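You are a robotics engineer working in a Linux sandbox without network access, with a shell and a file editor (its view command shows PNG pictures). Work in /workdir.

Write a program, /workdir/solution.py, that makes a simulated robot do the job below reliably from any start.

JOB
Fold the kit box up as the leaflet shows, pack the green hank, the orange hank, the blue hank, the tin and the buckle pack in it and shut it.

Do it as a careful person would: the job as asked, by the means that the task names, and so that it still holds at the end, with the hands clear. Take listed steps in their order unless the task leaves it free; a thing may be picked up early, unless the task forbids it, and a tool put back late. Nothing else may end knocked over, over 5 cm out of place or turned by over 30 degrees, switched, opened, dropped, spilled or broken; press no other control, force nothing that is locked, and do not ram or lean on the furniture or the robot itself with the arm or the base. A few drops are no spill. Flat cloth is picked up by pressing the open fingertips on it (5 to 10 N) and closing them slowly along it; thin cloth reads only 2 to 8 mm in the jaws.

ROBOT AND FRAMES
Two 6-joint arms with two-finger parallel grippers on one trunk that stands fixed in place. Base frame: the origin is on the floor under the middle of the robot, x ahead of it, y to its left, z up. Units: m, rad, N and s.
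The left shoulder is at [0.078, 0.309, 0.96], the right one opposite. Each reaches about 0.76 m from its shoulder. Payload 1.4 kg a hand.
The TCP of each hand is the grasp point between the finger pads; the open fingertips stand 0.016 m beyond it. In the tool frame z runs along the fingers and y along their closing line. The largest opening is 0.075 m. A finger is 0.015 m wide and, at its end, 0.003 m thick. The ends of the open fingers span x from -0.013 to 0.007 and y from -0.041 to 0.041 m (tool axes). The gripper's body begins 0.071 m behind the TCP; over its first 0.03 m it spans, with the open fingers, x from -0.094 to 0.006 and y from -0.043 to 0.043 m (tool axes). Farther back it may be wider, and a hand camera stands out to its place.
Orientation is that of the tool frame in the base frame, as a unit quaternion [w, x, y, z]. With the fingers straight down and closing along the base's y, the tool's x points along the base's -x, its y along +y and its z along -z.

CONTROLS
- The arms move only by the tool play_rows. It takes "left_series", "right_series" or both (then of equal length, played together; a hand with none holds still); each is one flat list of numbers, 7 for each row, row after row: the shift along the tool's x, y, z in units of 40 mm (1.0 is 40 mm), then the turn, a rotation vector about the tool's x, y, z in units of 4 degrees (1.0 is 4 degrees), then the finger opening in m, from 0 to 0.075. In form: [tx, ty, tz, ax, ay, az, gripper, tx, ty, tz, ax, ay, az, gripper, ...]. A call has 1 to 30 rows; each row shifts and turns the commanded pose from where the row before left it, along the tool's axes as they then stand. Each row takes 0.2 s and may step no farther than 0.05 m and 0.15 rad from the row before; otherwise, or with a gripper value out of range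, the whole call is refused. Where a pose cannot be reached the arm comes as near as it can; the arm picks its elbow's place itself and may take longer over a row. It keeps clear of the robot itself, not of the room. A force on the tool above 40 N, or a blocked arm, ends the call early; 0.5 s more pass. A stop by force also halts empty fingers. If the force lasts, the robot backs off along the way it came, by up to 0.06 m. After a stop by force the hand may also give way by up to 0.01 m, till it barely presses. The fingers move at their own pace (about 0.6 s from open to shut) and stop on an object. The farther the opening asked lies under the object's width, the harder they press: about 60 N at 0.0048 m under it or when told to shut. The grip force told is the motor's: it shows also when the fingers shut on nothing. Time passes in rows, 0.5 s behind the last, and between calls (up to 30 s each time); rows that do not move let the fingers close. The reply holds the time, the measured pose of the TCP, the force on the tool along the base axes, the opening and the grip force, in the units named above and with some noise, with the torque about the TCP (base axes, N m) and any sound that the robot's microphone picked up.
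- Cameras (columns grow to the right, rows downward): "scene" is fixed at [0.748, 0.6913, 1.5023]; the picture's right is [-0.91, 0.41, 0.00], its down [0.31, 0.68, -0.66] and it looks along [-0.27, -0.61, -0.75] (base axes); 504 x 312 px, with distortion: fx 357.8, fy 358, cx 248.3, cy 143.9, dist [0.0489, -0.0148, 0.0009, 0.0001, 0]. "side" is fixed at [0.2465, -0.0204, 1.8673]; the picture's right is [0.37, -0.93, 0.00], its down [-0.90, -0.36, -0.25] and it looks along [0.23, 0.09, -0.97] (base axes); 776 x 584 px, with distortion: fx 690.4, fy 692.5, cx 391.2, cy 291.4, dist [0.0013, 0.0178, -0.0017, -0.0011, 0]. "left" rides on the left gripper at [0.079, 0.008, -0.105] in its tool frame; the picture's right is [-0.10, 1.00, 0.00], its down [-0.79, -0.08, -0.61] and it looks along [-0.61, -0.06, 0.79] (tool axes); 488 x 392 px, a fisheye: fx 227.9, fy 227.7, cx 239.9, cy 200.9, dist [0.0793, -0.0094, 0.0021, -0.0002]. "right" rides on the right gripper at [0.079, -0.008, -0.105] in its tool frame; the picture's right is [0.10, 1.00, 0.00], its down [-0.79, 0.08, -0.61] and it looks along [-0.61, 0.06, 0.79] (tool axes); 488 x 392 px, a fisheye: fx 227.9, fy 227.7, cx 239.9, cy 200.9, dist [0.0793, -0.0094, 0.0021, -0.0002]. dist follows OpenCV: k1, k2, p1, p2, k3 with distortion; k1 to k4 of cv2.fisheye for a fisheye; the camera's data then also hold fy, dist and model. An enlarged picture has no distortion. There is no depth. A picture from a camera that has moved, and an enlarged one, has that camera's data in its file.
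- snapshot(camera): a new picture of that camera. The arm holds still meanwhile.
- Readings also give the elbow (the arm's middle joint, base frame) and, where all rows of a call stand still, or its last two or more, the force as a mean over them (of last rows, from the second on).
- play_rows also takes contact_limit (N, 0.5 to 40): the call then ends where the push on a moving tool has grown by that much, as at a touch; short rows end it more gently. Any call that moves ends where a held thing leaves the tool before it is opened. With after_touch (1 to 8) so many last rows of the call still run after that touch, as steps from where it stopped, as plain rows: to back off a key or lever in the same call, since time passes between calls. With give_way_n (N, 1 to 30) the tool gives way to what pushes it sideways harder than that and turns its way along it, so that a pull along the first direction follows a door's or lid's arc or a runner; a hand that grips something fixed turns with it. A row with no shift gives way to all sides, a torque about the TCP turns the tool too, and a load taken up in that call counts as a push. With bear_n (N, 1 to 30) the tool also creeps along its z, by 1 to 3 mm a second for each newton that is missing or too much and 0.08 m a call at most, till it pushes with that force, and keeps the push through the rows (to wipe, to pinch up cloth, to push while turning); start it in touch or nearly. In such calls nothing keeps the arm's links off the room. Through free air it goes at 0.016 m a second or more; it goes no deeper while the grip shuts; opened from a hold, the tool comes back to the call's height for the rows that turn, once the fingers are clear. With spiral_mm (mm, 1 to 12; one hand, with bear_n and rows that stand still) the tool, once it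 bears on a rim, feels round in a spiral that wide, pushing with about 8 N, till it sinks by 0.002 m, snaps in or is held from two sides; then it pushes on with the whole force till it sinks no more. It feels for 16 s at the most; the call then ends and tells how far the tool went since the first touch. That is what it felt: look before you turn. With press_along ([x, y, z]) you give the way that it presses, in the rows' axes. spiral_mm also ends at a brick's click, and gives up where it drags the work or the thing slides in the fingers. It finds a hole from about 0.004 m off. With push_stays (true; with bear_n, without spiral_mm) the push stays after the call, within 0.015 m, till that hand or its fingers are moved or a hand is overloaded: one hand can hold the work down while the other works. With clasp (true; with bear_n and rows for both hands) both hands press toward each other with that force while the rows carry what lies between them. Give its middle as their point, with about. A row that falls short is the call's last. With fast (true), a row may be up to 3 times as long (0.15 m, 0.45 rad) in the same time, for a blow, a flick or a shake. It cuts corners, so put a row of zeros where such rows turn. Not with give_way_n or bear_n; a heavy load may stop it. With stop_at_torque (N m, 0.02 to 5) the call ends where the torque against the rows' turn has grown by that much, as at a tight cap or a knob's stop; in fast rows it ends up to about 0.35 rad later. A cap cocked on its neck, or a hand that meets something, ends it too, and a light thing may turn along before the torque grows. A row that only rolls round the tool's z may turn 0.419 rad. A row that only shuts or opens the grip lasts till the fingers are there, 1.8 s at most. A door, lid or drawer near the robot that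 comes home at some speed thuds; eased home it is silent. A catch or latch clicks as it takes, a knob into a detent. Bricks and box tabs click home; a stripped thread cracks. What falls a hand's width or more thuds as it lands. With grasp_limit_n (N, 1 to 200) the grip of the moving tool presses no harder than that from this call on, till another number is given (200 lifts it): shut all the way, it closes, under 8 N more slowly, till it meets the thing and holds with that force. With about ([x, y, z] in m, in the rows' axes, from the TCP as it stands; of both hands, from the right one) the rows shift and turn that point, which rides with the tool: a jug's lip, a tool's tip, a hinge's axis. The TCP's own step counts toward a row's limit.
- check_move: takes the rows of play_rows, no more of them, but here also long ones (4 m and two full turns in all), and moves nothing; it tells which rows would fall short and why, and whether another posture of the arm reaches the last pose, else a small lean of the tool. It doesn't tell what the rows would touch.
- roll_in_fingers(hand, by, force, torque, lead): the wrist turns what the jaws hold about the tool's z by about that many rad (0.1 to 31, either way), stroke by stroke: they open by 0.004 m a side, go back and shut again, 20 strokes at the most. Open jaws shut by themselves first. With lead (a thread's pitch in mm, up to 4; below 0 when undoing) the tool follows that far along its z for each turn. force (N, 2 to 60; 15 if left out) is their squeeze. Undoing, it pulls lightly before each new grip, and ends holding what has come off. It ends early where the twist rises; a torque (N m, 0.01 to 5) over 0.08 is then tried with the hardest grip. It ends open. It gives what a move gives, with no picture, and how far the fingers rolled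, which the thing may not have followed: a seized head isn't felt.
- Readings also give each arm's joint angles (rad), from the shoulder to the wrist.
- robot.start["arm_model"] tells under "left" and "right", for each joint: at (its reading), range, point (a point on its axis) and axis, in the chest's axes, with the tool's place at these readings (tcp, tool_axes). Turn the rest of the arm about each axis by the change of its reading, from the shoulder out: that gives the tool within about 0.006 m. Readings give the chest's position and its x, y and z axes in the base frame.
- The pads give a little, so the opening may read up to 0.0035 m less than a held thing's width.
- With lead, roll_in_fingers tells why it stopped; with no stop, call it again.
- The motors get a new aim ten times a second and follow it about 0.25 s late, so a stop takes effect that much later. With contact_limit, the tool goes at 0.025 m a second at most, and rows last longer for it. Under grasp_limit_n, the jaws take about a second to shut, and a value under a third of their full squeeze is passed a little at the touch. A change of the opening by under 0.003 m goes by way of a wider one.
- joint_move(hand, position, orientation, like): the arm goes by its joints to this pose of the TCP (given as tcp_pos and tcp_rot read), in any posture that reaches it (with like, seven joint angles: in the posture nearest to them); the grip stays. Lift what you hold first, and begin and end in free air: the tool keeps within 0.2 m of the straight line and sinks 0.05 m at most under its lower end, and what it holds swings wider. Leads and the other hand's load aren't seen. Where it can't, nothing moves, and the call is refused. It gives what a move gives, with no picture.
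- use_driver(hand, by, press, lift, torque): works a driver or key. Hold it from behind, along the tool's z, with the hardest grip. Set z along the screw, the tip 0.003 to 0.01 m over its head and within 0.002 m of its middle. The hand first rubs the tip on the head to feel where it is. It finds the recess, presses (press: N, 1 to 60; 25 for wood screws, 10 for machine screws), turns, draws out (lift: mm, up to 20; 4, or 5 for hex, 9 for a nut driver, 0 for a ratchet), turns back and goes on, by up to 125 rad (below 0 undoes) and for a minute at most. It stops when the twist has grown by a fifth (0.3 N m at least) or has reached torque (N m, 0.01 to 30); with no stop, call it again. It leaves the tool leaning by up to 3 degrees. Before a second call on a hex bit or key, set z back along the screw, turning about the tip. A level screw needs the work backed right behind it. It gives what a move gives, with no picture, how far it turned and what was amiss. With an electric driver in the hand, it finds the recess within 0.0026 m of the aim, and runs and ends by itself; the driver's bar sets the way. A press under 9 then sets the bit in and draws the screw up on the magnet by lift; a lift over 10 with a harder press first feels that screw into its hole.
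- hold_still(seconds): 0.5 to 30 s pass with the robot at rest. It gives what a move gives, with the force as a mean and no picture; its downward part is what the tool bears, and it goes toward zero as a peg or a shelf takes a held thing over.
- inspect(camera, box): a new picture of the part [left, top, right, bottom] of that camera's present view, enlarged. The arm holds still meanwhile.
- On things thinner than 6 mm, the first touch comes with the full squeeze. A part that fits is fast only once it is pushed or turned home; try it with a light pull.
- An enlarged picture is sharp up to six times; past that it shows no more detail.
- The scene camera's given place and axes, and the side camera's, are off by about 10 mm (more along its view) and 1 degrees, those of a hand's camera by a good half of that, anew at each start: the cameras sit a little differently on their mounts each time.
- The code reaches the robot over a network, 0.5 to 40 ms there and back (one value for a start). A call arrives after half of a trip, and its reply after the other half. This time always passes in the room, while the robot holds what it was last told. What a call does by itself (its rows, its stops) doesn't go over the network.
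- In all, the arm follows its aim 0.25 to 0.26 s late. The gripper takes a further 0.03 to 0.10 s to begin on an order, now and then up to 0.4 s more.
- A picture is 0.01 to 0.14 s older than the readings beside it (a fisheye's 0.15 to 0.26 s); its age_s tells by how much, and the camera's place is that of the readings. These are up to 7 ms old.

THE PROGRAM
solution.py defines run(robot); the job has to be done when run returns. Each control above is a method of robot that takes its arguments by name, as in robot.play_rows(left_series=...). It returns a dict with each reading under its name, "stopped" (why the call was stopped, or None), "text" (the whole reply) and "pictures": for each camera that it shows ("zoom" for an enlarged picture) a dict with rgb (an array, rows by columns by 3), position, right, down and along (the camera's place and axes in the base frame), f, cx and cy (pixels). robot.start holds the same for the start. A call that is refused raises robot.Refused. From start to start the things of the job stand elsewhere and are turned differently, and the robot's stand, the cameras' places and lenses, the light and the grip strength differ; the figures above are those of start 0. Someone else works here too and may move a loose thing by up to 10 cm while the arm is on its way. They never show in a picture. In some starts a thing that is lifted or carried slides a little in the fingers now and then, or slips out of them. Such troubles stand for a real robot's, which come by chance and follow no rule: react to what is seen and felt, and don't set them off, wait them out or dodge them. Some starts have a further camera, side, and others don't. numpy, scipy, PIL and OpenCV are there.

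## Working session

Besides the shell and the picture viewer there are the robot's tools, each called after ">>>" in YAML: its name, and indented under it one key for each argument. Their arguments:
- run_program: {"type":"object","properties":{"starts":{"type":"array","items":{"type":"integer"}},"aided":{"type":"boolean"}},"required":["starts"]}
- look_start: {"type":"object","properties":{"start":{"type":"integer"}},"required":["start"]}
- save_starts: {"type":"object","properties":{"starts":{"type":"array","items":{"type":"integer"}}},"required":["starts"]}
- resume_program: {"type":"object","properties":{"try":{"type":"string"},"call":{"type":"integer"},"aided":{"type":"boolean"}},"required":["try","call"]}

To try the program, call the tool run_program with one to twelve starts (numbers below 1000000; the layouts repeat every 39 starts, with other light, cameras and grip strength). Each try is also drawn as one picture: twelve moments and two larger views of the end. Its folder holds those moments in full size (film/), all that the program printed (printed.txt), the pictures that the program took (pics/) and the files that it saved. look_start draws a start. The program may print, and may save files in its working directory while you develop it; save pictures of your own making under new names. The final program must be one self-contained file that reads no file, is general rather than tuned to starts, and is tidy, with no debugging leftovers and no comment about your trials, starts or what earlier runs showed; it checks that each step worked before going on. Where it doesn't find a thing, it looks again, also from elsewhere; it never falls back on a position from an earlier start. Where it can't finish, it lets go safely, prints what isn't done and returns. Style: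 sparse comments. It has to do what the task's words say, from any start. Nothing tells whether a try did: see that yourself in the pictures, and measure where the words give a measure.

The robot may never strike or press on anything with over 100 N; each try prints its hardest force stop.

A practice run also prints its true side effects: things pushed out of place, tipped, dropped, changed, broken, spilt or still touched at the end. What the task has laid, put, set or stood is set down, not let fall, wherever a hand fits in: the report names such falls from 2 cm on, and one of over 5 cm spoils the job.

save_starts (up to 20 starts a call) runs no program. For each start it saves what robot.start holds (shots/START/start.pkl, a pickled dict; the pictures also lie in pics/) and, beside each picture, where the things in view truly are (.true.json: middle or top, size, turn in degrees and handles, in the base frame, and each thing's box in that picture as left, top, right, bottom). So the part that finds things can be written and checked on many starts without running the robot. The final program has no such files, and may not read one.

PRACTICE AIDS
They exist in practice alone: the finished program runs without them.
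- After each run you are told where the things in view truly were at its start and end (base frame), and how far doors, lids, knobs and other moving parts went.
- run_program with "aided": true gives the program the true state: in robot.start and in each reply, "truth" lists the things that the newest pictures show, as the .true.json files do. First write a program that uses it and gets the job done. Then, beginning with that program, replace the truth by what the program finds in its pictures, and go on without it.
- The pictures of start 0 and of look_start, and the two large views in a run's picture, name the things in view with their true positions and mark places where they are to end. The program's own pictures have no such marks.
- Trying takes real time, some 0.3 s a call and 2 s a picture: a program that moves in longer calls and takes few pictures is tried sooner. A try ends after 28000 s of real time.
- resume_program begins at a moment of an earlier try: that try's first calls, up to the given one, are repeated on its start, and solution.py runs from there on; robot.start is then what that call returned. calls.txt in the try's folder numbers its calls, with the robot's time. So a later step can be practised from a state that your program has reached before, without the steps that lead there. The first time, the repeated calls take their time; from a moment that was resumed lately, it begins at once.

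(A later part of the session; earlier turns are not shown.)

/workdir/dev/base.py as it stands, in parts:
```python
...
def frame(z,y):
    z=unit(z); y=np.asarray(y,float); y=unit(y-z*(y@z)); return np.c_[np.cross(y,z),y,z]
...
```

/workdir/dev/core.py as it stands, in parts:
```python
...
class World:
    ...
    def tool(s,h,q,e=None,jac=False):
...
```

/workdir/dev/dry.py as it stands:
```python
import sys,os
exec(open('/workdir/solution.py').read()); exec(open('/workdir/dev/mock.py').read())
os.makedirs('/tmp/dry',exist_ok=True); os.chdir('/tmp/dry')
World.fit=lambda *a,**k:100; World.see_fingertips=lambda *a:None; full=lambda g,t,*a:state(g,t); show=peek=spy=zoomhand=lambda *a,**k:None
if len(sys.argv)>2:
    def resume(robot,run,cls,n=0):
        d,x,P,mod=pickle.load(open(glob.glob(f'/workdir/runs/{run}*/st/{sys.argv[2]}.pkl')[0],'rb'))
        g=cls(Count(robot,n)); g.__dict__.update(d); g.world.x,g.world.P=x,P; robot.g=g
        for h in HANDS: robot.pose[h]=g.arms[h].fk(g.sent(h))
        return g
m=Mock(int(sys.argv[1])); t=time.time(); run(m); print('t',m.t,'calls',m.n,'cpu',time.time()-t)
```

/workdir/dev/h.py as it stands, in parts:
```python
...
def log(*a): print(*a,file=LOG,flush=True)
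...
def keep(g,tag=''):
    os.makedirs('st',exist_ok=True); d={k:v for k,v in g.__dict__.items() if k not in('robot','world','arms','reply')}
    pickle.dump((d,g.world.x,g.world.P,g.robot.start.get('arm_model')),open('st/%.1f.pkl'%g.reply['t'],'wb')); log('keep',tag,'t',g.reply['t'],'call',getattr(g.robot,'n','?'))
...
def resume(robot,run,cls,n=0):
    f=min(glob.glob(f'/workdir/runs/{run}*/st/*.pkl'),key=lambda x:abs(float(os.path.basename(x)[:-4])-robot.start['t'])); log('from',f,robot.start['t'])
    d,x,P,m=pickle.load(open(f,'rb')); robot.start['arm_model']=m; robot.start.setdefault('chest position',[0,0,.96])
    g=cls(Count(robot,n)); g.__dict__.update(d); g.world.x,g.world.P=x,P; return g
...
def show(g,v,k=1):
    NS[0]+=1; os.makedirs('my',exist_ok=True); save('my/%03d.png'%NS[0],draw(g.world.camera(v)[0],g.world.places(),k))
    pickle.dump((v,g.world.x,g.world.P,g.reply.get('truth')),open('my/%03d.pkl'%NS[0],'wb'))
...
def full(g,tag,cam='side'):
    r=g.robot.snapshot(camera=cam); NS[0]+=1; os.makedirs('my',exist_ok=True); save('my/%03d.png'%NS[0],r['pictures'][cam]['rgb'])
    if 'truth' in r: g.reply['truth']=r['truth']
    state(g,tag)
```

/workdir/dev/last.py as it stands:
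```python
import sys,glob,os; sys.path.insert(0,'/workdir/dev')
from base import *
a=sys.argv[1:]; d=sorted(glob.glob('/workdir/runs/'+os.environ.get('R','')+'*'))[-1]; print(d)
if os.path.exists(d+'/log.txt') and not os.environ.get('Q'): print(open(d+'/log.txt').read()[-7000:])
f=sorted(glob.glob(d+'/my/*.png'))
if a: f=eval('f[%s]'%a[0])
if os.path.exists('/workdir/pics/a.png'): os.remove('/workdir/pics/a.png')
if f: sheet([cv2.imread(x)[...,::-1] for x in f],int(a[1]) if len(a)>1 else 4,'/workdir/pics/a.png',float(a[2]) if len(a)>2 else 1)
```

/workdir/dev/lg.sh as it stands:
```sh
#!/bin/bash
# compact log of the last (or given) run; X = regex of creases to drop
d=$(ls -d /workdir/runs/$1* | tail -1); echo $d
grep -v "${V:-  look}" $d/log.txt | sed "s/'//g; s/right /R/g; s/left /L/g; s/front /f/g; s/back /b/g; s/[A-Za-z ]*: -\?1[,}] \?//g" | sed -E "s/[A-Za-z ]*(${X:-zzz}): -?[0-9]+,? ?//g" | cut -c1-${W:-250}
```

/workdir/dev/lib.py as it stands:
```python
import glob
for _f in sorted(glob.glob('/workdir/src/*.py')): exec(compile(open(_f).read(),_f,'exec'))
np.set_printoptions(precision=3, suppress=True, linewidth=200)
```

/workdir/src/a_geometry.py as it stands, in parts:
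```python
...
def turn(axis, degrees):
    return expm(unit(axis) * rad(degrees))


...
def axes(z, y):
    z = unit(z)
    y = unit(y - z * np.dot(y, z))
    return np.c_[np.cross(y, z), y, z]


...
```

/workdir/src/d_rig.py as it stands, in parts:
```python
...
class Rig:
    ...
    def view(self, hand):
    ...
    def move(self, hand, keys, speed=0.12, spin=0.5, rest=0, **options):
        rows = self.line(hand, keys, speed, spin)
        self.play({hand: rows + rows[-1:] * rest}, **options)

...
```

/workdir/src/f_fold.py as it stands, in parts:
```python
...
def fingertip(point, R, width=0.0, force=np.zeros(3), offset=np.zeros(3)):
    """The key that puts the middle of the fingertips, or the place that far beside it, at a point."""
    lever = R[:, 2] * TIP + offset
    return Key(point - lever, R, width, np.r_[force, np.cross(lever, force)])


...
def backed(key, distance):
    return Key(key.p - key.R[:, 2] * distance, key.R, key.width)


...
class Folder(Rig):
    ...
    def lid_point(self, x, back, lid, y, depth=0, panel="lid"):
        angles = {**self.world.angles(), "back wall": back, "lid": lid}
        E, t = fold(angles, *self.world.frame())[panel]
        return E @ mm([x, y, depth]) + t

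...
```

```bash
cd /workdir && X='ear|wall top|inner wall|fwall|side' W=260 V=keep dev/lg.sh;  Q=1 python3 dev/last.py ':' 4 .8
```

```text
/workdir/runs/065_start10
from /workdir/runs/060_start10/st/665.9.pkl 666.0
0.0 (0, 1, 0, 55)
0.6 (0, array([[ 0.   ,  1.   , -0.   ],
       [ 0.966, -0.   , -0.259],
       [-0.259,  0.   , -0.966]]), 135)
  look 1 R0.76 {bwall: 15,flap: 97,Lwing: 89,Rwing: 96} [409.384 -51.624   4.459]
  look 2 L0.92 {bwall: 14, flap: 97,Lwing: 89,Rwing: 96} [409.361 -51.841   4.429]
WHY [stopped in row 10 (Rhand): the held thing Lthe tool; the commanded pose is now the measured one]
stopped in row 10 (Rhand): the held thing Lthe tool; the commanded pose is now the measured one
/workdir/runs/065_start10
```

View /workdir/pics/a.png

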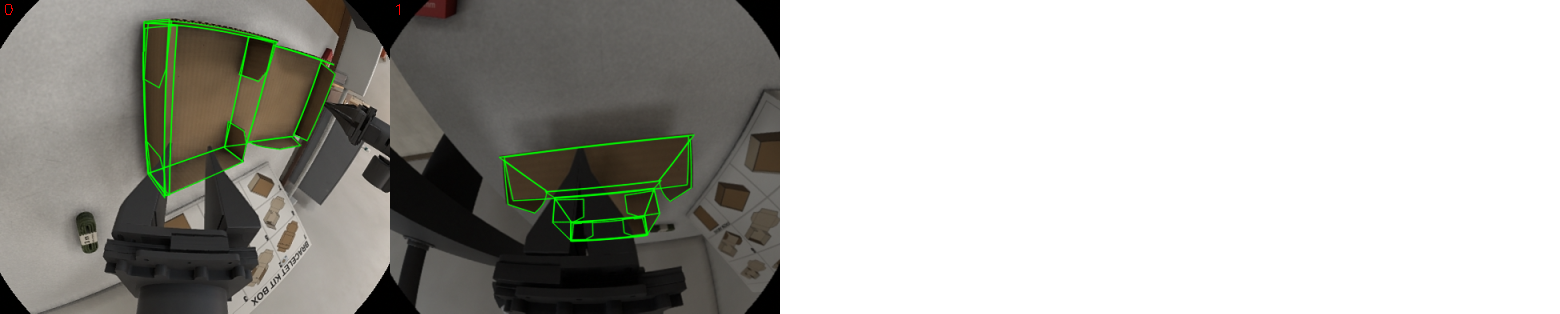

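```bash
cd /workdir
cat > solution.py <<'E'
exec(open('/workdir/dev/h.py').read())
def run(robot):
    g=resume(robot,'060',Dev,353)
    try:
        o,h='right','left'
        R=np.array([[-0.866,-0.5,0],[-0.483,0.837,-0.259],[0.129,-0.224,-0.966]]); R=axes(R[:,2],R[:,1]); B=g.world.frame()[0]
        def key(total,L,n=3,r=2,x=-30): return fingertip(g.lid_point(x,90,total-90,134.5+L,-3),R,0.,B@turn(EX,total)@[0,-r,n])
        g.move(h,[key(118,80),key(120,55),key(126,55)],.08,rest=8); full(g,'low','scene')
        k=Key(*g.world.tool(o,g.aim[o]),0.); b=backed(k,.075)
        g.move(o,[k,backed(k,.005)],.2,rest=2); full(g,'alone','scene')
        g.move(o,[b,Key(b.p+g.at(0,-110,10)-g.at(0,0,0),b.R,OPEN)],.2,rest=2); full(g,'away','scene'); show(g,g.view(o)); keep(g)
        for a in [(140,60,4),(150,75,4,1),(160,95,3,1),(170,110,3,1),(180,115,4,0),(180,115,12,0)]: g.move(h,[key(*a)],.08,rest=2); full(g,'push %d'%a[0],'scene'); show(g,g.view(o)); keep(g)
    except Trouble as e: log(e)
E
python3 dev/dry.py 10 675.4 2>&1 | cut -c1-130 | grep -v keep | tail -26
```

```text
3 low L tip -30 53 102 | miss 0 -0 -0 | F 0 0 0 | w 0.0 g 0 R tip -1 -22 3 | miss -0 -0 -0 | F 0 0 0 | w 75.0 g 0 
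5 alone L tip -30 53 102 | miss 0 -0 -0 | F 0 0 0 | w 0.0 g 0 R tip -1 -24 7 | miss -0 0 0 | F 0 0 0 | w 0.0 g 0 
7 away L tip -30 53 102 | miss 0 -0 -0 | F 0 0 0 | w 0.0 g 0 R tip -1 -165 80 | miss 0 -0 -0 | F 0 0 0 | w 75.0 g 0 
8 push 140 L tip -30 38 97 | miss 0 -0 0 | F 0 0 0 | w 0.0 g 0 R tip -1 -165 80 | miss 0 -0 -0 | F 0 0 0 | w 75.0 g 0 
9 push 150 L tip -30 19 96 | miss 0 -0 -0 | F 0 0 0 | w 0.0 g 0 R tip -1 -165 80 | miss 0 -0 -0 | F 0 0 0 | w 75.0 g 0 
11 push 160 L tip -30 -6 91 | miss 0 -0 0 | F 0 0 0 | w 0.0 g 0 R tip -1 -165 80 | miss 0 -0 -0 | F 0 0 0 | w 75.0 g 0 
12 push 170 L tip -30 -26 78 | miss 0 0 -0 | F 0 0 0 | w 0.0 g 0 R tip -1 -165 80 | miss 0 -0 -0 | F 0 0 0 | w 75.0 g 0 
13 push 180 L tip -30 -33 59 | miss 0 -0 -0 | F 0 0 0 | w 0.0 g 0 R tip -1 -165 80 | miss 0 -0 -0 | F 0 0 0 | w 75.0 g 0 
15 push 180 L tip -30 -33 59 | miss 0 -0 -0 | F 0 0 0 | w 0.0 g 0 R tip -1 -165 80 | miss 0 -0 -0 | F 0 0 0 | w 75.0 g 0 
t 14.500000000000004 calls 9 cpu 0.06278419494628906
```

>>> resume_program:
  try: "060_start10"
  call: 353
  aided: true

```text
start 10: the program ran to its end; ended at 691 s after 25 calls; force stops 0; side effects: kit flap is still touched; picture: runs/066_start10/film.png
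truly, at the start (base frame, m): kit box middle [0.41, -0.068, 0.741], turned 4.0 degrees; green hank middle [0.61, -0.254, 0.75], turned 169.0 degrees; kit box inside top [0.41, -0.066, 0.743], turned 4.0 degrees; orange hank middle [0.394, -0.451, 0.75], turned 175.0 degrees; blue hank middle [0.473, 0.386, 0.75], turned 14.0 degrees; tin middle [0.353, -0.39, 0.749], turned 160.0 degrees; buckle pack middle [0.289, 0.377, 0.749], turned -29.0 degrees; cord end fuser plug middle [0.28, 0.553, 0.83], turned 180.0 degrees; kit box left front ear middle [0.29, -0.185, 0.741], turned to -0.0 degrees (shut 90.0, open 0.0); kit box inner wall middle [0.422, -0.235, 0.741], turned to -0.0 degrees (shut 90.0, open 0.0); kit box wall top middle [0.42, -0.206, 0.741], turned to -0.0 degrees (shut 90.0, open 0.0); top right parts cabinet drawer middle [0.495, 0.665, 0.904], slid to 0.0 (shut 0.0, open 0.125); kit box front wall middle [0.418, -0.176, 0.741], turned to -0.0 degrees (shut 90.0, open 0.0); middle right parts cabinet drawer middle [0.495, 0.665, 0.84], slid to 0.0 (shut 0.0, open 0.125); kit box left side middle [0.282, -0.078, 0.741], turned to 0.0 degrees (shut 90.0, open 0.0); cord end fuser cord middle [0.279, 0.641, 0.76]
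truly, at the end (base frame, m): kit box middle [0.454, -0.217, 0.741], turned 16.0 degrees; green hank middle [0.623, -0.267, 0.75], turned -174.0 degrees; kit box inside top [0.454, -0.215, 0.743], turned 16.0 degrees; orange hank middle [0.394, -0.451, 0.75], turned 175.0 degrees; blue hank middle [0.473, 0.386, 0.75], turned 14.0 degrees; tin middle [0.353, -0.39, 0.749], turned 160.0 degrees; buckle pack middle [0.289, 0.377, 0.749], turned -29.0 degrees; kit box back wall middle [0.427, -0.123, 0.762], turned to 52.1 degrees (shut 90.0, open 0.0); kit box lid middle [0.419, -0.095, 0.859], turned to 28.6 degrees (shut 90.0, open 0.0); kit box wall top middle [0.476, -0.292, 0.795], turned to 87.3 degrees (shut 90.0, open 0.0); kit box inner wall middle [0.475, -0.288, 0.769], turned to 91.9 degrees (shut 90.0, open 0.0); kit box left side middle [0.356, -0.245, 0.768], turned to 89.1 degrees (shut 90.0, open 0.0); kit box front wall middle [0.477, -0.295, 0.768], turned to 89.5 degrees (shut 90.0, open 0.0); kit box left back ear middle [0.363, -0.166, 0.768], turned to 97.5 degrees (shut 90.0, open 0.0); kit box left front ear middle [0.407, -0.312, 0.769], turned to 89.6 degrees (shut 90.0, open 0.0); kit box left lid wing middle [0.331, -0.141, 0.866], turned to 89.1 degrees (shut 90.0, open 0.0)
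truly, parts that move: kit box left front ear turns from 90 (shut) to 0 (open) degrees: -0 at the start, -0 to 89.6 on the way, 89.6 at the end; kit box inner wall turns from 90 (shut) to 0 (open) degrees: -0 at the start, -0 to 91.9 on the way, 91.9 at the end; kit box wall top turns from 90 (shut) to 0 (open) degrees: -0 at the start, -0 to 87.3 on the way, 87.3 at the end; top right parts cabinet drawer slides from 0 (shut) to 125 (open) mm: 0 at the start, 0 to 0 on the way, 0 at the end; kit box front wall turns from 90 (shut) to 0 (open) degrees: -0 at the start, -0 to 89.5 on the way, 89.5 at the end; middle right parts cabinet drawer slides from 0 (shut) to 125 (open) mm: 0 at the start, 0 to 0 on the way, 0 at the end; kit box left side turns from 90 (shut) to 0 (open) degrees: 0 at the start, 0 to 89.1 on the way, 89.1 at the end; kit box lid turns from 90 (shut) to 0 (open) degrees: 27.5 at the start, 14.2 to 28.6 on the way, 28.6 at the end
```

```bash
cd /workdir && X='ear|wall top|inner wall|fwall|side' W=260 V=zzz dev/lg.sh;  Q=1 python3 dev/last.py ':' 4 .8
```

```text
/workdir/runs/066_start10
from /workdir/runs/060_start10/st/675.4.pkl 675.4
678 low L tip -37 65 91 | miss 7 -12 10 | F -3 5 3 | w 0.1 g 41 R tip -6 -24 2 | miss 5 2 1 | F -0 -1 22 | w 0.0 g 24 {lid: 27,Llid wing: 89,bwall: 91,} [(0.421, -0.06, 3.0, 0)]
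680 alone L tip -35 59 91 | miss 5 -6 10 | F -1 3 1 | w 0.1 g 41 R tip -4 -25 6 | miss 3 1 1 | F 4 1 -1 | w 0.0 g 24 {lid: 16, bwall: 76, Llid wing: 89,lid flap: 96,} [(0.43, -0.107, 8.0, 0)]
682 away L tip -34 58 91 | miss 4 -5 10 | F -3 4 1 | w 0.1 g 41 R tip -2 -166 80 | miss 1 1 -0 | F -1 2 -2 | w 74.6 g 0 {lid: 14,Llid wing: 89, bwall: 64, lid flap: 96,} [(0.439, -0.146, 10.0, 0)]
keep  t 682.5 call 360
684 push 140 L tip -36 44 80 | miss 6 -6 17 | F -5 6 -0 | w 0.1 g 41 R tip -2 -165 81 | miss 1 1 -0 | F -0 1 -2 | w 74.6 g 0 {lid: 14,Llid wing: 89, bwall: 63, lid flap: 96,} [(0.443, -0.161, 11.0, 0)]
keep  t 683.7 call 363
685 push 150 L tip -38 25 81 | miss 8 -6 15 | F -4 5 0 | w 0.1 g 41 R tip -2 -165 81 | miss 1 1 -0 | F -0 -0 -2 | w 74.6 g 0 {lid: 14,Llid wing: 89, bwall: 64,} [(0.445, -0.175, 13.0, 0)]
keep  t 685.1 call 366
686 push 160 L tip -37 3 77 | miss 7 -10 14 | F -5 5 -1 | w 0.1 g 41 R tip -2 -165 81 | miss 1 1 -0 | F -1 -0 -2 | w 74.6 g 0 {lid: 15,bwall: 66,Llid wing: 89,} [(0.448, -0.19, 14.0, 0)]
keep  t 686.5 call 369
688 push 170 L tip -37 -12 61 | miss 7 -14 17 | F -5 5 0 | w 0.1 g 41 R tip -2 -166 81 | miss 0 1 -0 | F -1 -0 -2 | w 74.6 g 0 {lid: 15,bwall: 65,Llid wing: 89} [(0.451, -0.205, 16.0, 0)]
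keep  t 687.9 call 372
689 push 180 L tip -35 -21 47 | miss 5 -12 12 | F -5 7 2 | w 0.1 g 41 R tip -2 -166 81 | miss 0 1 -1 | F 0 1 -1 | w 74.6 g 0 {lid: 16, bwall: 62,Llid wing: 89} [(0.454, -0.216, 16.0, 0)]
keep  t 689.3 call 375
691 push 180 L tip -29 -14 37 | miss -1 -20 22 | F -1 1 7 | w 0.1 g 41 R tip -2 -166 81 | miss 0 1 -1 | F -0 0 -1 | w 74.6 g 0 the Lforearm leant on something, up to 8 N {bwall: 52, lid: 29,Llid wing: 89} [(0.454, -0.217, 16.0, 0)]
keep  t 690.7 call 378
/workdir/runs/066_start10
```

View /workdir/pics/a.png

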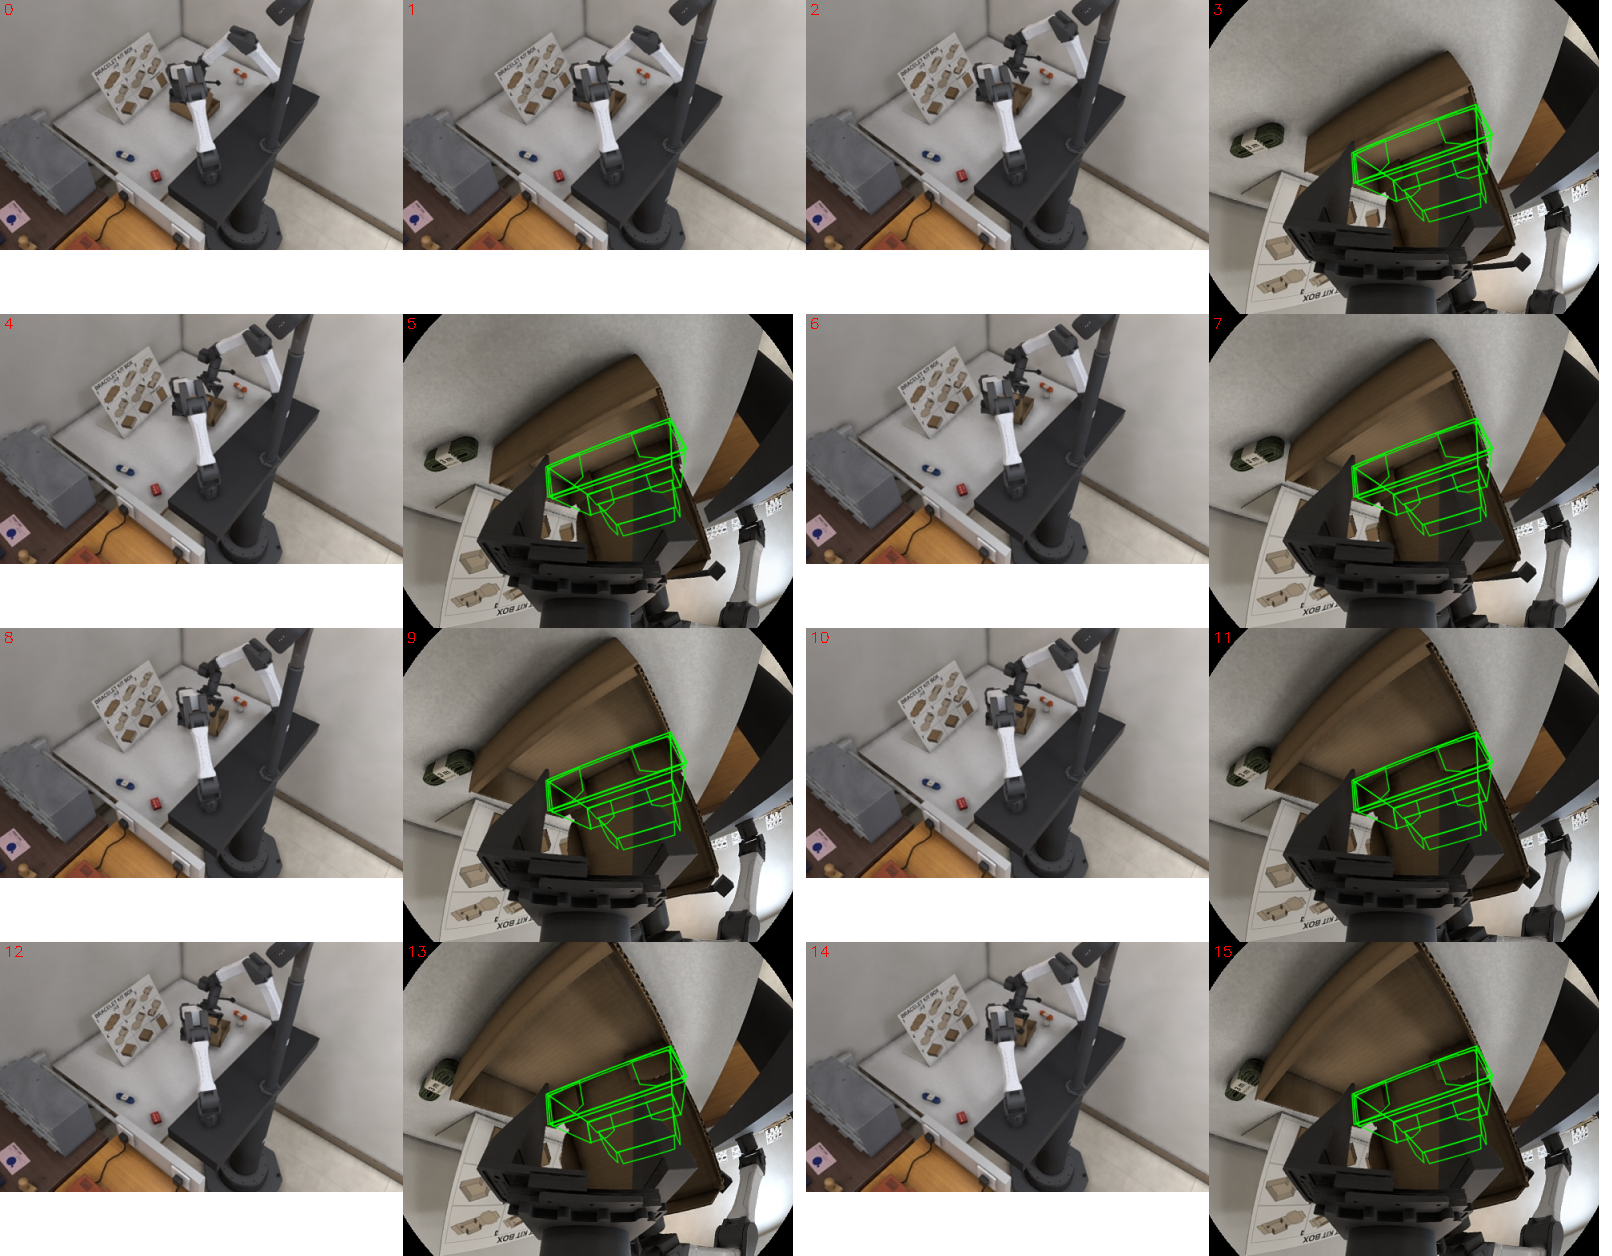

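```bash
cd /workdir; ls; wc -l src/*; nproc
```

```text
dev
pics
runs
shots
solution.py
src
start0
  184 src/a_geometry.py
  106 src/b_box.py
  293 src/c_world.py
  272 src/d_rig.py
  513 src/f_fold.py
 1368 total
2
```

```bash
cd /workdir; cat src/a_geometry.py src/b_box.py
```

```text
"""Folds the kit box, packs it and shuts it."""
import itertools
from collections import namedtuple
from contextlib import contextmanager
from functools import partial

import cv2
import numpy as np
from scipy.spatial.distance import cdist
from scipy.spatial.transform import Rotation

rad, deg, norm = np.radians, np.degrees, np.linalg.norm
EX, EY, EZ = np.eye(3)
HANDS = ("left", "right")
JOINTS = [0, 1, 3, 4, 5, 6]
TABLE = 0.74
TIP = 0.016
OPEN = 0.075


class Trouble(Exception):
    pass


class Stopped(Trouble):
    pass


def mm(a):
    return np.array(a, float) / 1000


def unit(v):
    v = np.asarray(v, float)
    return v / (norm(v, axis=-1, keepdims=True) + 1e-12)


def skew(v):
    return np.array([[0, -v[2], v[1]], [v[2], 0, -v[0]], [-v[1], v[0], 0]])


def expm(v):
    return cv2.Rodrigues(np.asarray(v, float))[0]


def logm(R):
    return Rotation.from_matrix(R).as_rotvec()


def turn(axis, degrees):
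    return expm(unit(axis) * rad(degrees))


def turns(axis, angles):
    K, a = skew(axis), np.asarray(angles)[..., None, None]
    return np.eye(3) + np.sin(a) * K + (1 - np.cos(a)) * (K @ K)


def axes(z, y):
    z = unit(z)
    y = unit(y - z * np.dot(y, z))
    return np.c_[np.cross(y, z), y, z]


def wrap(a):
    return (a + np.pi) % (2 * np.pi) - np.pi


def hand_spheres(width):
    """Centre and radius of the spheres that cover a hand, in its tool frame."""
    rows = [(x, y, -90, 27) for x in (-70, -18) for y in (-29, 29)]
    rows += [(-45, 0, -125, 36), (81, 0, -108, 26), (50, 0, -115, 14), (20, 0, -120, 12)]
    for x, y, z, r in ((-38, 12, -56, 17), (-10, 11, -45, 15), (-8, 5, -20, 12), (-4, 2, -3, 9), (-3, 1.5, 10, 6)):
        rows += [(x, side * (width * 500 + y), z, r) for side in (-1, 1)]
    return mm(rows)


class Arm:
    """Kinematics of one arm as its motors read."""

    def __init__(self, model, chest):
        self.q0 = np.array(model["at"])[JOINTS]
        self.limits = np.array(model["range"])[JOINTS]
        self.points = np.array(model["point"])[JOINTS] + chest
        self.axes = unit(np.array(model["axis"])[JOINTS])
        self.p = np.array(model["tcp"]) + chest
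        u, _, v = np.linalg.svd(np.array(model["tool_axes"]).T)
        self.R = u @ v
        P, A = self.points, self.axes
        self.out = unit(np.cross(A[1], EZ))
        self.wrist = P[5] + A[5] * (A[5] @ (P[4] - P[5]))
        fore = unit(P[3] - P[2])
        bow = P[2] + 0.06 * turn(A[1], -76) @ fore
        nose = unit(P[4] - self.wrist)
        self.body = [(1, P[1] + (P[2] - P[1]) * s, 0.042) for s in (0.3, 0.55, 0.8)]
        self.body += [(2, P[2], 0.055), (2, bow, 0.055)]
        self.body += [(2, bow + (P[3] - bow) * s, 0.038) for s in (0.25, 0.45, 0.65)]
        self.body += [(2, P[3] - fore * 0.028 + np.cross(fore, A[1]) * 0.045, 0.04), (2, P[3], 0.047)]
        self.body += [(3, self.wrist + nose * 0.068, 0.035), (3, (P[3] + self.wrist) / 2 + nose * 0.05, 0.034),
                      (4, self.wrist, 0.038)]

    def fk(self, q, full=False):
        R, t, P, A = np.eye(3), np.zeros(3), [], []
        for point, axis, angle in zip(self.points, self.axes, q - self.q0):
            P.append(R @ point + t)
            A.append(R @ axis)
            E = expm(axis * angle)
            t, R = t + R @ (point - E @ point), R @ E
        pose = R @ self.p + t, R @ self.R
        return (*pose, np.array(P), np.array(A)) if full else pose

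    def jacobian(self, q):
        p, R, P, A = self.fk(q, True)
        return p, R, np.vstack([np.cross(A, p - P).T, A.T])

    def ik(self, p, R):
        """Joint angles for many poses, and how far each stays inside the joints' ranges (rad)."""
        p, R = np.reshape(p, (-1, 3)), np.reshape(R, (-1, 3, 3))
        P, A = self.points, self.axes
        wrist = p + R @ (self.R.T @ (self.wrist - self.p)) - P[0]
        swing = wrap(np.arctan2(wrist[:, 1], wrist[:, 0]) - np.arctan2(self.out[1], self.out[0]))
        back = turns(EZ, -swing)
        M = back @ R @ self.R.T

        def flat(v):
            return v @ self.out + 1j * v[..., 2]

        z = M @ A[5]
        side = A[1] @ np.cross(A[4], A[5])
        d5 = (np.arcsin(np.clip(z @ A[1], -1, 1)) - np.arcsin(A[1] @ A[5])) * np.sign(side)
        E5 = turns(A[4], d5)
        pitch = -np.angle(flat(z) / flat(E5 @ A[5]))
        rest = (turns(A[1], pitch) @ E5).transpose(0, 2, 1) @ M @ A[4]
        d6 = np.arctan2(np.cross(A[4], rest) @ A[5], rest @ A[4])
        goal = flat(np.einsum("nij,nj->ni", back, wrist) + P[0] - P[1]) - flat(self.wrist - P[3]) * np.exp(-1j * pitch)
        upper, fore = flat(P[2] - P[1]), flat(P[3] - P[2])
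        cos = (abs(goal) ** 2 - abs(upper) ** 2 - abs(fore) ** 2) / (2 * abs(upper) * abs(fore))
        d3 = np.arccos(cos.clip(-1, 1)) + np.angle(fore / upper)
        d2 = -np.angle(goal / (upper + fore * np.exp(-1j * d3)))
        middle = self.limits.mean(1)
        q = middle + wrap(self.q0 + np.c_[swing * A[0][2], d2, d3, pitch - d2 - d3, d5, d6] - middle)
        room = np.minimum(q - self.limits[:, 0], self.limits[:, 1] - q).min(1)
        return q, np.minimum(room, np.where(cos < 1, np.arccos(cos.clip(-1, 1)), 1 - cos) - 0.3)

    def refine(self, p, R, q):
        for _ in range(20):
            a, B, J = self.jacobian(q)
            miss = np.r_[p - a, 0.2 * logm(R @ B.T)]
            if norm(miss) < 5e-5:
                break
            J[3:] *= 0.2
            q = q + J.T @ np.linalg.solve(J @ J.T + 1e-4 * np.eye(6), miss)
        return q

    def spheres(self, Q, width=OPEN):
        """Centres (pose, sphere, 3) and radii of the spheres that cover the arm and its hand."""
        Q = np.reshape(Q, (-1, 6)) - self.q0
        R, t, links = np.eye(3), np.zeros(3), []
        for point, axis, angles in zip(self.points, self.axes, Q.T):
            E = turns(axis, angles)
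            t, R = t + (R @ (point - E @ point)[..., None])[..., 0], R @ E
            links.append((R, t))
        hand = hand_spheres(width)
        parts = self.body + [(5, self.p + self.R @ s[:3], s[3]) for s in hand]
        return np.stack([links[k][0] @ c + links[k][1] for k, c, _ in parts], 1), np.array([r for *_, r in parts])


def project(camera, points):
    view = np.array([camera["right"], camera["down"], camera["along"]])
    x, y, z = np.moveaxis((np.asarray(points, float) - camera["position"]) @ view.T, -1, 0)
    k = camera.get("dist")
    if camera.get("model") == "fisheye":
        r = np.hypot(x, y) + 1e-12
        a = np.arctan2(r, z)
        scale = a * np.polyval([k[3], k[2], k[1], k[0], 1], a * a) / r
        u, v = x * scale, y * scale
    else:
        u, v = x / np.maximum(z, 1e-3), y / np.maximum(z, 1e-3)
        if k is not None:
            r2 = np.minimum(u * u + v * v, 2)
            g = np.polyval([k[4], k[1], k[0], 1], r2)
            u, v = (u * g + 2 * k[2] * u * v + k[3] * (r2 + 2 * u * u),
                    v * g + k[2] * (r2 + 2 * v * v) + 2 * k[3] * u * v)
    return np.stack([camera["f"] * u + camera["cx"], camera.get("fy", camera["f"]) * v + camera["cy"]], -1)


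# The blank, in its own frame: the origin under the middle of the base, y toward the lid.
CARD = 0.003
Panel = namedtuple("Panel", "parent pivot axis outline")


def cut_panels():
    def panel(parent, pivot, axis, outline):
        return Panel(parent, np.r_[mm(pivot), CARD / 2], np.r_[axis, 0.0], mm(outline))

    def mirrored(half):
        return half + [(-x, y) for x, y in half[::-1]]

    tabs = [(39, -193), (41, -196), (71, -196), (73, -193), (96, -193), (98.6, -141.4)]
    panels = {
        "base": panel(None, (0, 0), (0, 0), mirrored([(101.5, -81.5), (101.5, 81.5)])),
        "front wall": panel("base", (0, -81.5), (-1, 0), mirrored([(103, -135.5), (103, -81.5)])),
        "wall top": panel("front wall", (0, -134.5), (-1, 0), mirrored([(98.6, -141.4), (98.8, -134.5)])),
        "inner wall": panel("wall top", (0, -141.4), (-1, 0), mirrored(tabs)),
        "back wall": panel("base", (0, 81.5), (1, 0), mirrored([(101.5, 81.5), (101.5, 135.5)])),
        "lid": panel("back wall", (0, 134.5), (1, 0), mirrored([(98, 134.5), (98, 289)])),
        "flap": panel("lid", (0, 287.6), (1, 0), mirrored([(92.6, 287.6), (80.6, 333)]))}
    side = np.array([(101.5, -79), (154.5, -79), (154.5, 79), (101.5, 79)])
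    ear = np.array([(105, 78.3), (153, 78.3), (153, 118.5), (143, 138.2), (105, 138.2)])
    wing = np.array([(97, 141.3), (106, 143), (115.2, 149), (124.5, 159.5), (133.3, 173.5), (142, 190.8),
                     (142, 263.9), (97, 281)])
    for s, word in ((-1, "left"), (1, "right")):
        panels[f"{word} side"] = panel("base", (s * 101.5, 0), (0, -s), side * [s, 1])
        panels[f"{word} front ear"] = panel(f"{word} side", (0, -78.3), (-1, 0), ear * [s, -1])
        panels[f"{word} back ear"] = panel(f"{word} side", (0, 78.3), (1, 0), ear * [s, 1])
        panels[f"{word} wing"] = panel("lid", (s * 97, 0), (0, -s), wing * [s, 1])
    return panels


def rim(outline, step=0.006):
    """Points along an outline, each with its outward direction."""
    ends = np.roll(outline, -1, 0)
    sense = np.sign(np.sum(outline[:, 0] * ends[:, 1] - outline[:, 1] * ends[:, 0]))
    rows = []
    for a, b in zip(outline, ends):
        length, d = norm(b - a), unit(b - a)
        if length > 0.008:
            n = max(1, int(length / step))
            along = 0.002 + (np.arange(n) + 0.5) / n * (length - 0.004)
            rows += [(*(a + d * s), sense * d[1], -sense * d[0]) for s in along]
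    return np.array(rows)


def ring(outline, step=0.03):
    sides = zip(outline, np.roll(outline, -1, 0))
    points = np.vstack([np.linspace(a, b, int(norm(b - a) / step) + 1, endpoint=False) for a, b in sides])
    return np.c_[points, np.full(len(points), CARD / 2)]


PANELS = cut_panels()
CREASES = list(PANELS)[1:]
RIMS = {name: rim(p.outline) for name, p in PANELS.items()}
RINGS = {name: ring(p.outline) for name, p in PANELS.items()}
HULLS = {name: cv2.convexHull(p.outline.astype(np.float32))[:, 0].astype(float) for name, p in PANELS.items()}


def fold(angles, R=np.eye(3), t=np.zeros(3)):
    """Each panel's turn and shift for these crease angles (degrees), with the base at R, t."""
    places = {"base": (R, t)}
    for name in CREASES:
        panel = PANELS[name]
        R, t = places[panel.parent]
        E = turn(panel.axis, angles.get(name, 0))
        places[name] = R @ E, t + R @ (panel.pivot - E @ panel.pivot)
    return places


def inside(hull, points):
    d = np.roll(hull, -1, 0) - hull
    return (d[:, 0] * (points[:, None, 1] - hull[:, 1]) >= d[:, 1] * (points[:, None, 0] - hull[:, 0])).all(1)


def cast(places, eye, points):
    """The nearest panel on each ray from the eye through a point, and its distance as a share of the point's."""
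    share, who = np.full(len(points), np.inf), np.full(len(points), -1)
    for i, (name, (R, t)) in enumerate(places.items()):
        e, rays = R.T @ (eye - t), (points - eye) @ R
        for z in (0, CARD):
            s = (z - e[2]) / (rays[:, 2] + 1e-12)
            hit = (s > 0) & (s < share) & inside(HULLS[name], e[:2] + s[:, None] * rays[:, :2])
            share[hit], who[hit] = s[hit], i
    return who, share


def slabs(places):
    """The panels as blocks: axes, middle and half sizes."""
    blocks = []
    for name, (R, t) in places.items():
        low, high = np.r_[PANELS[name].outline.min(0), 0], np.r_[PANELS[name].outline.max(0), CARD]
        blocks.append((R, R @ (low + high) / 2 + t, (high - low) / 2))
    return blocks


def gaps(blocks, centres, radii):
    """For each pose, the least gap between its spheres and the blocks."""
    gap = np.full(len(centres), 1.0)
    for R, middle, half in blocks:
        d = abs((centres - middle) @ R) - half
        gap = np.minimum(gap, (norm(np.maximum(d, 0), axis=-1) + np.minimum(d.max(-1), 0) - radii).min(-1))
    return gap
```

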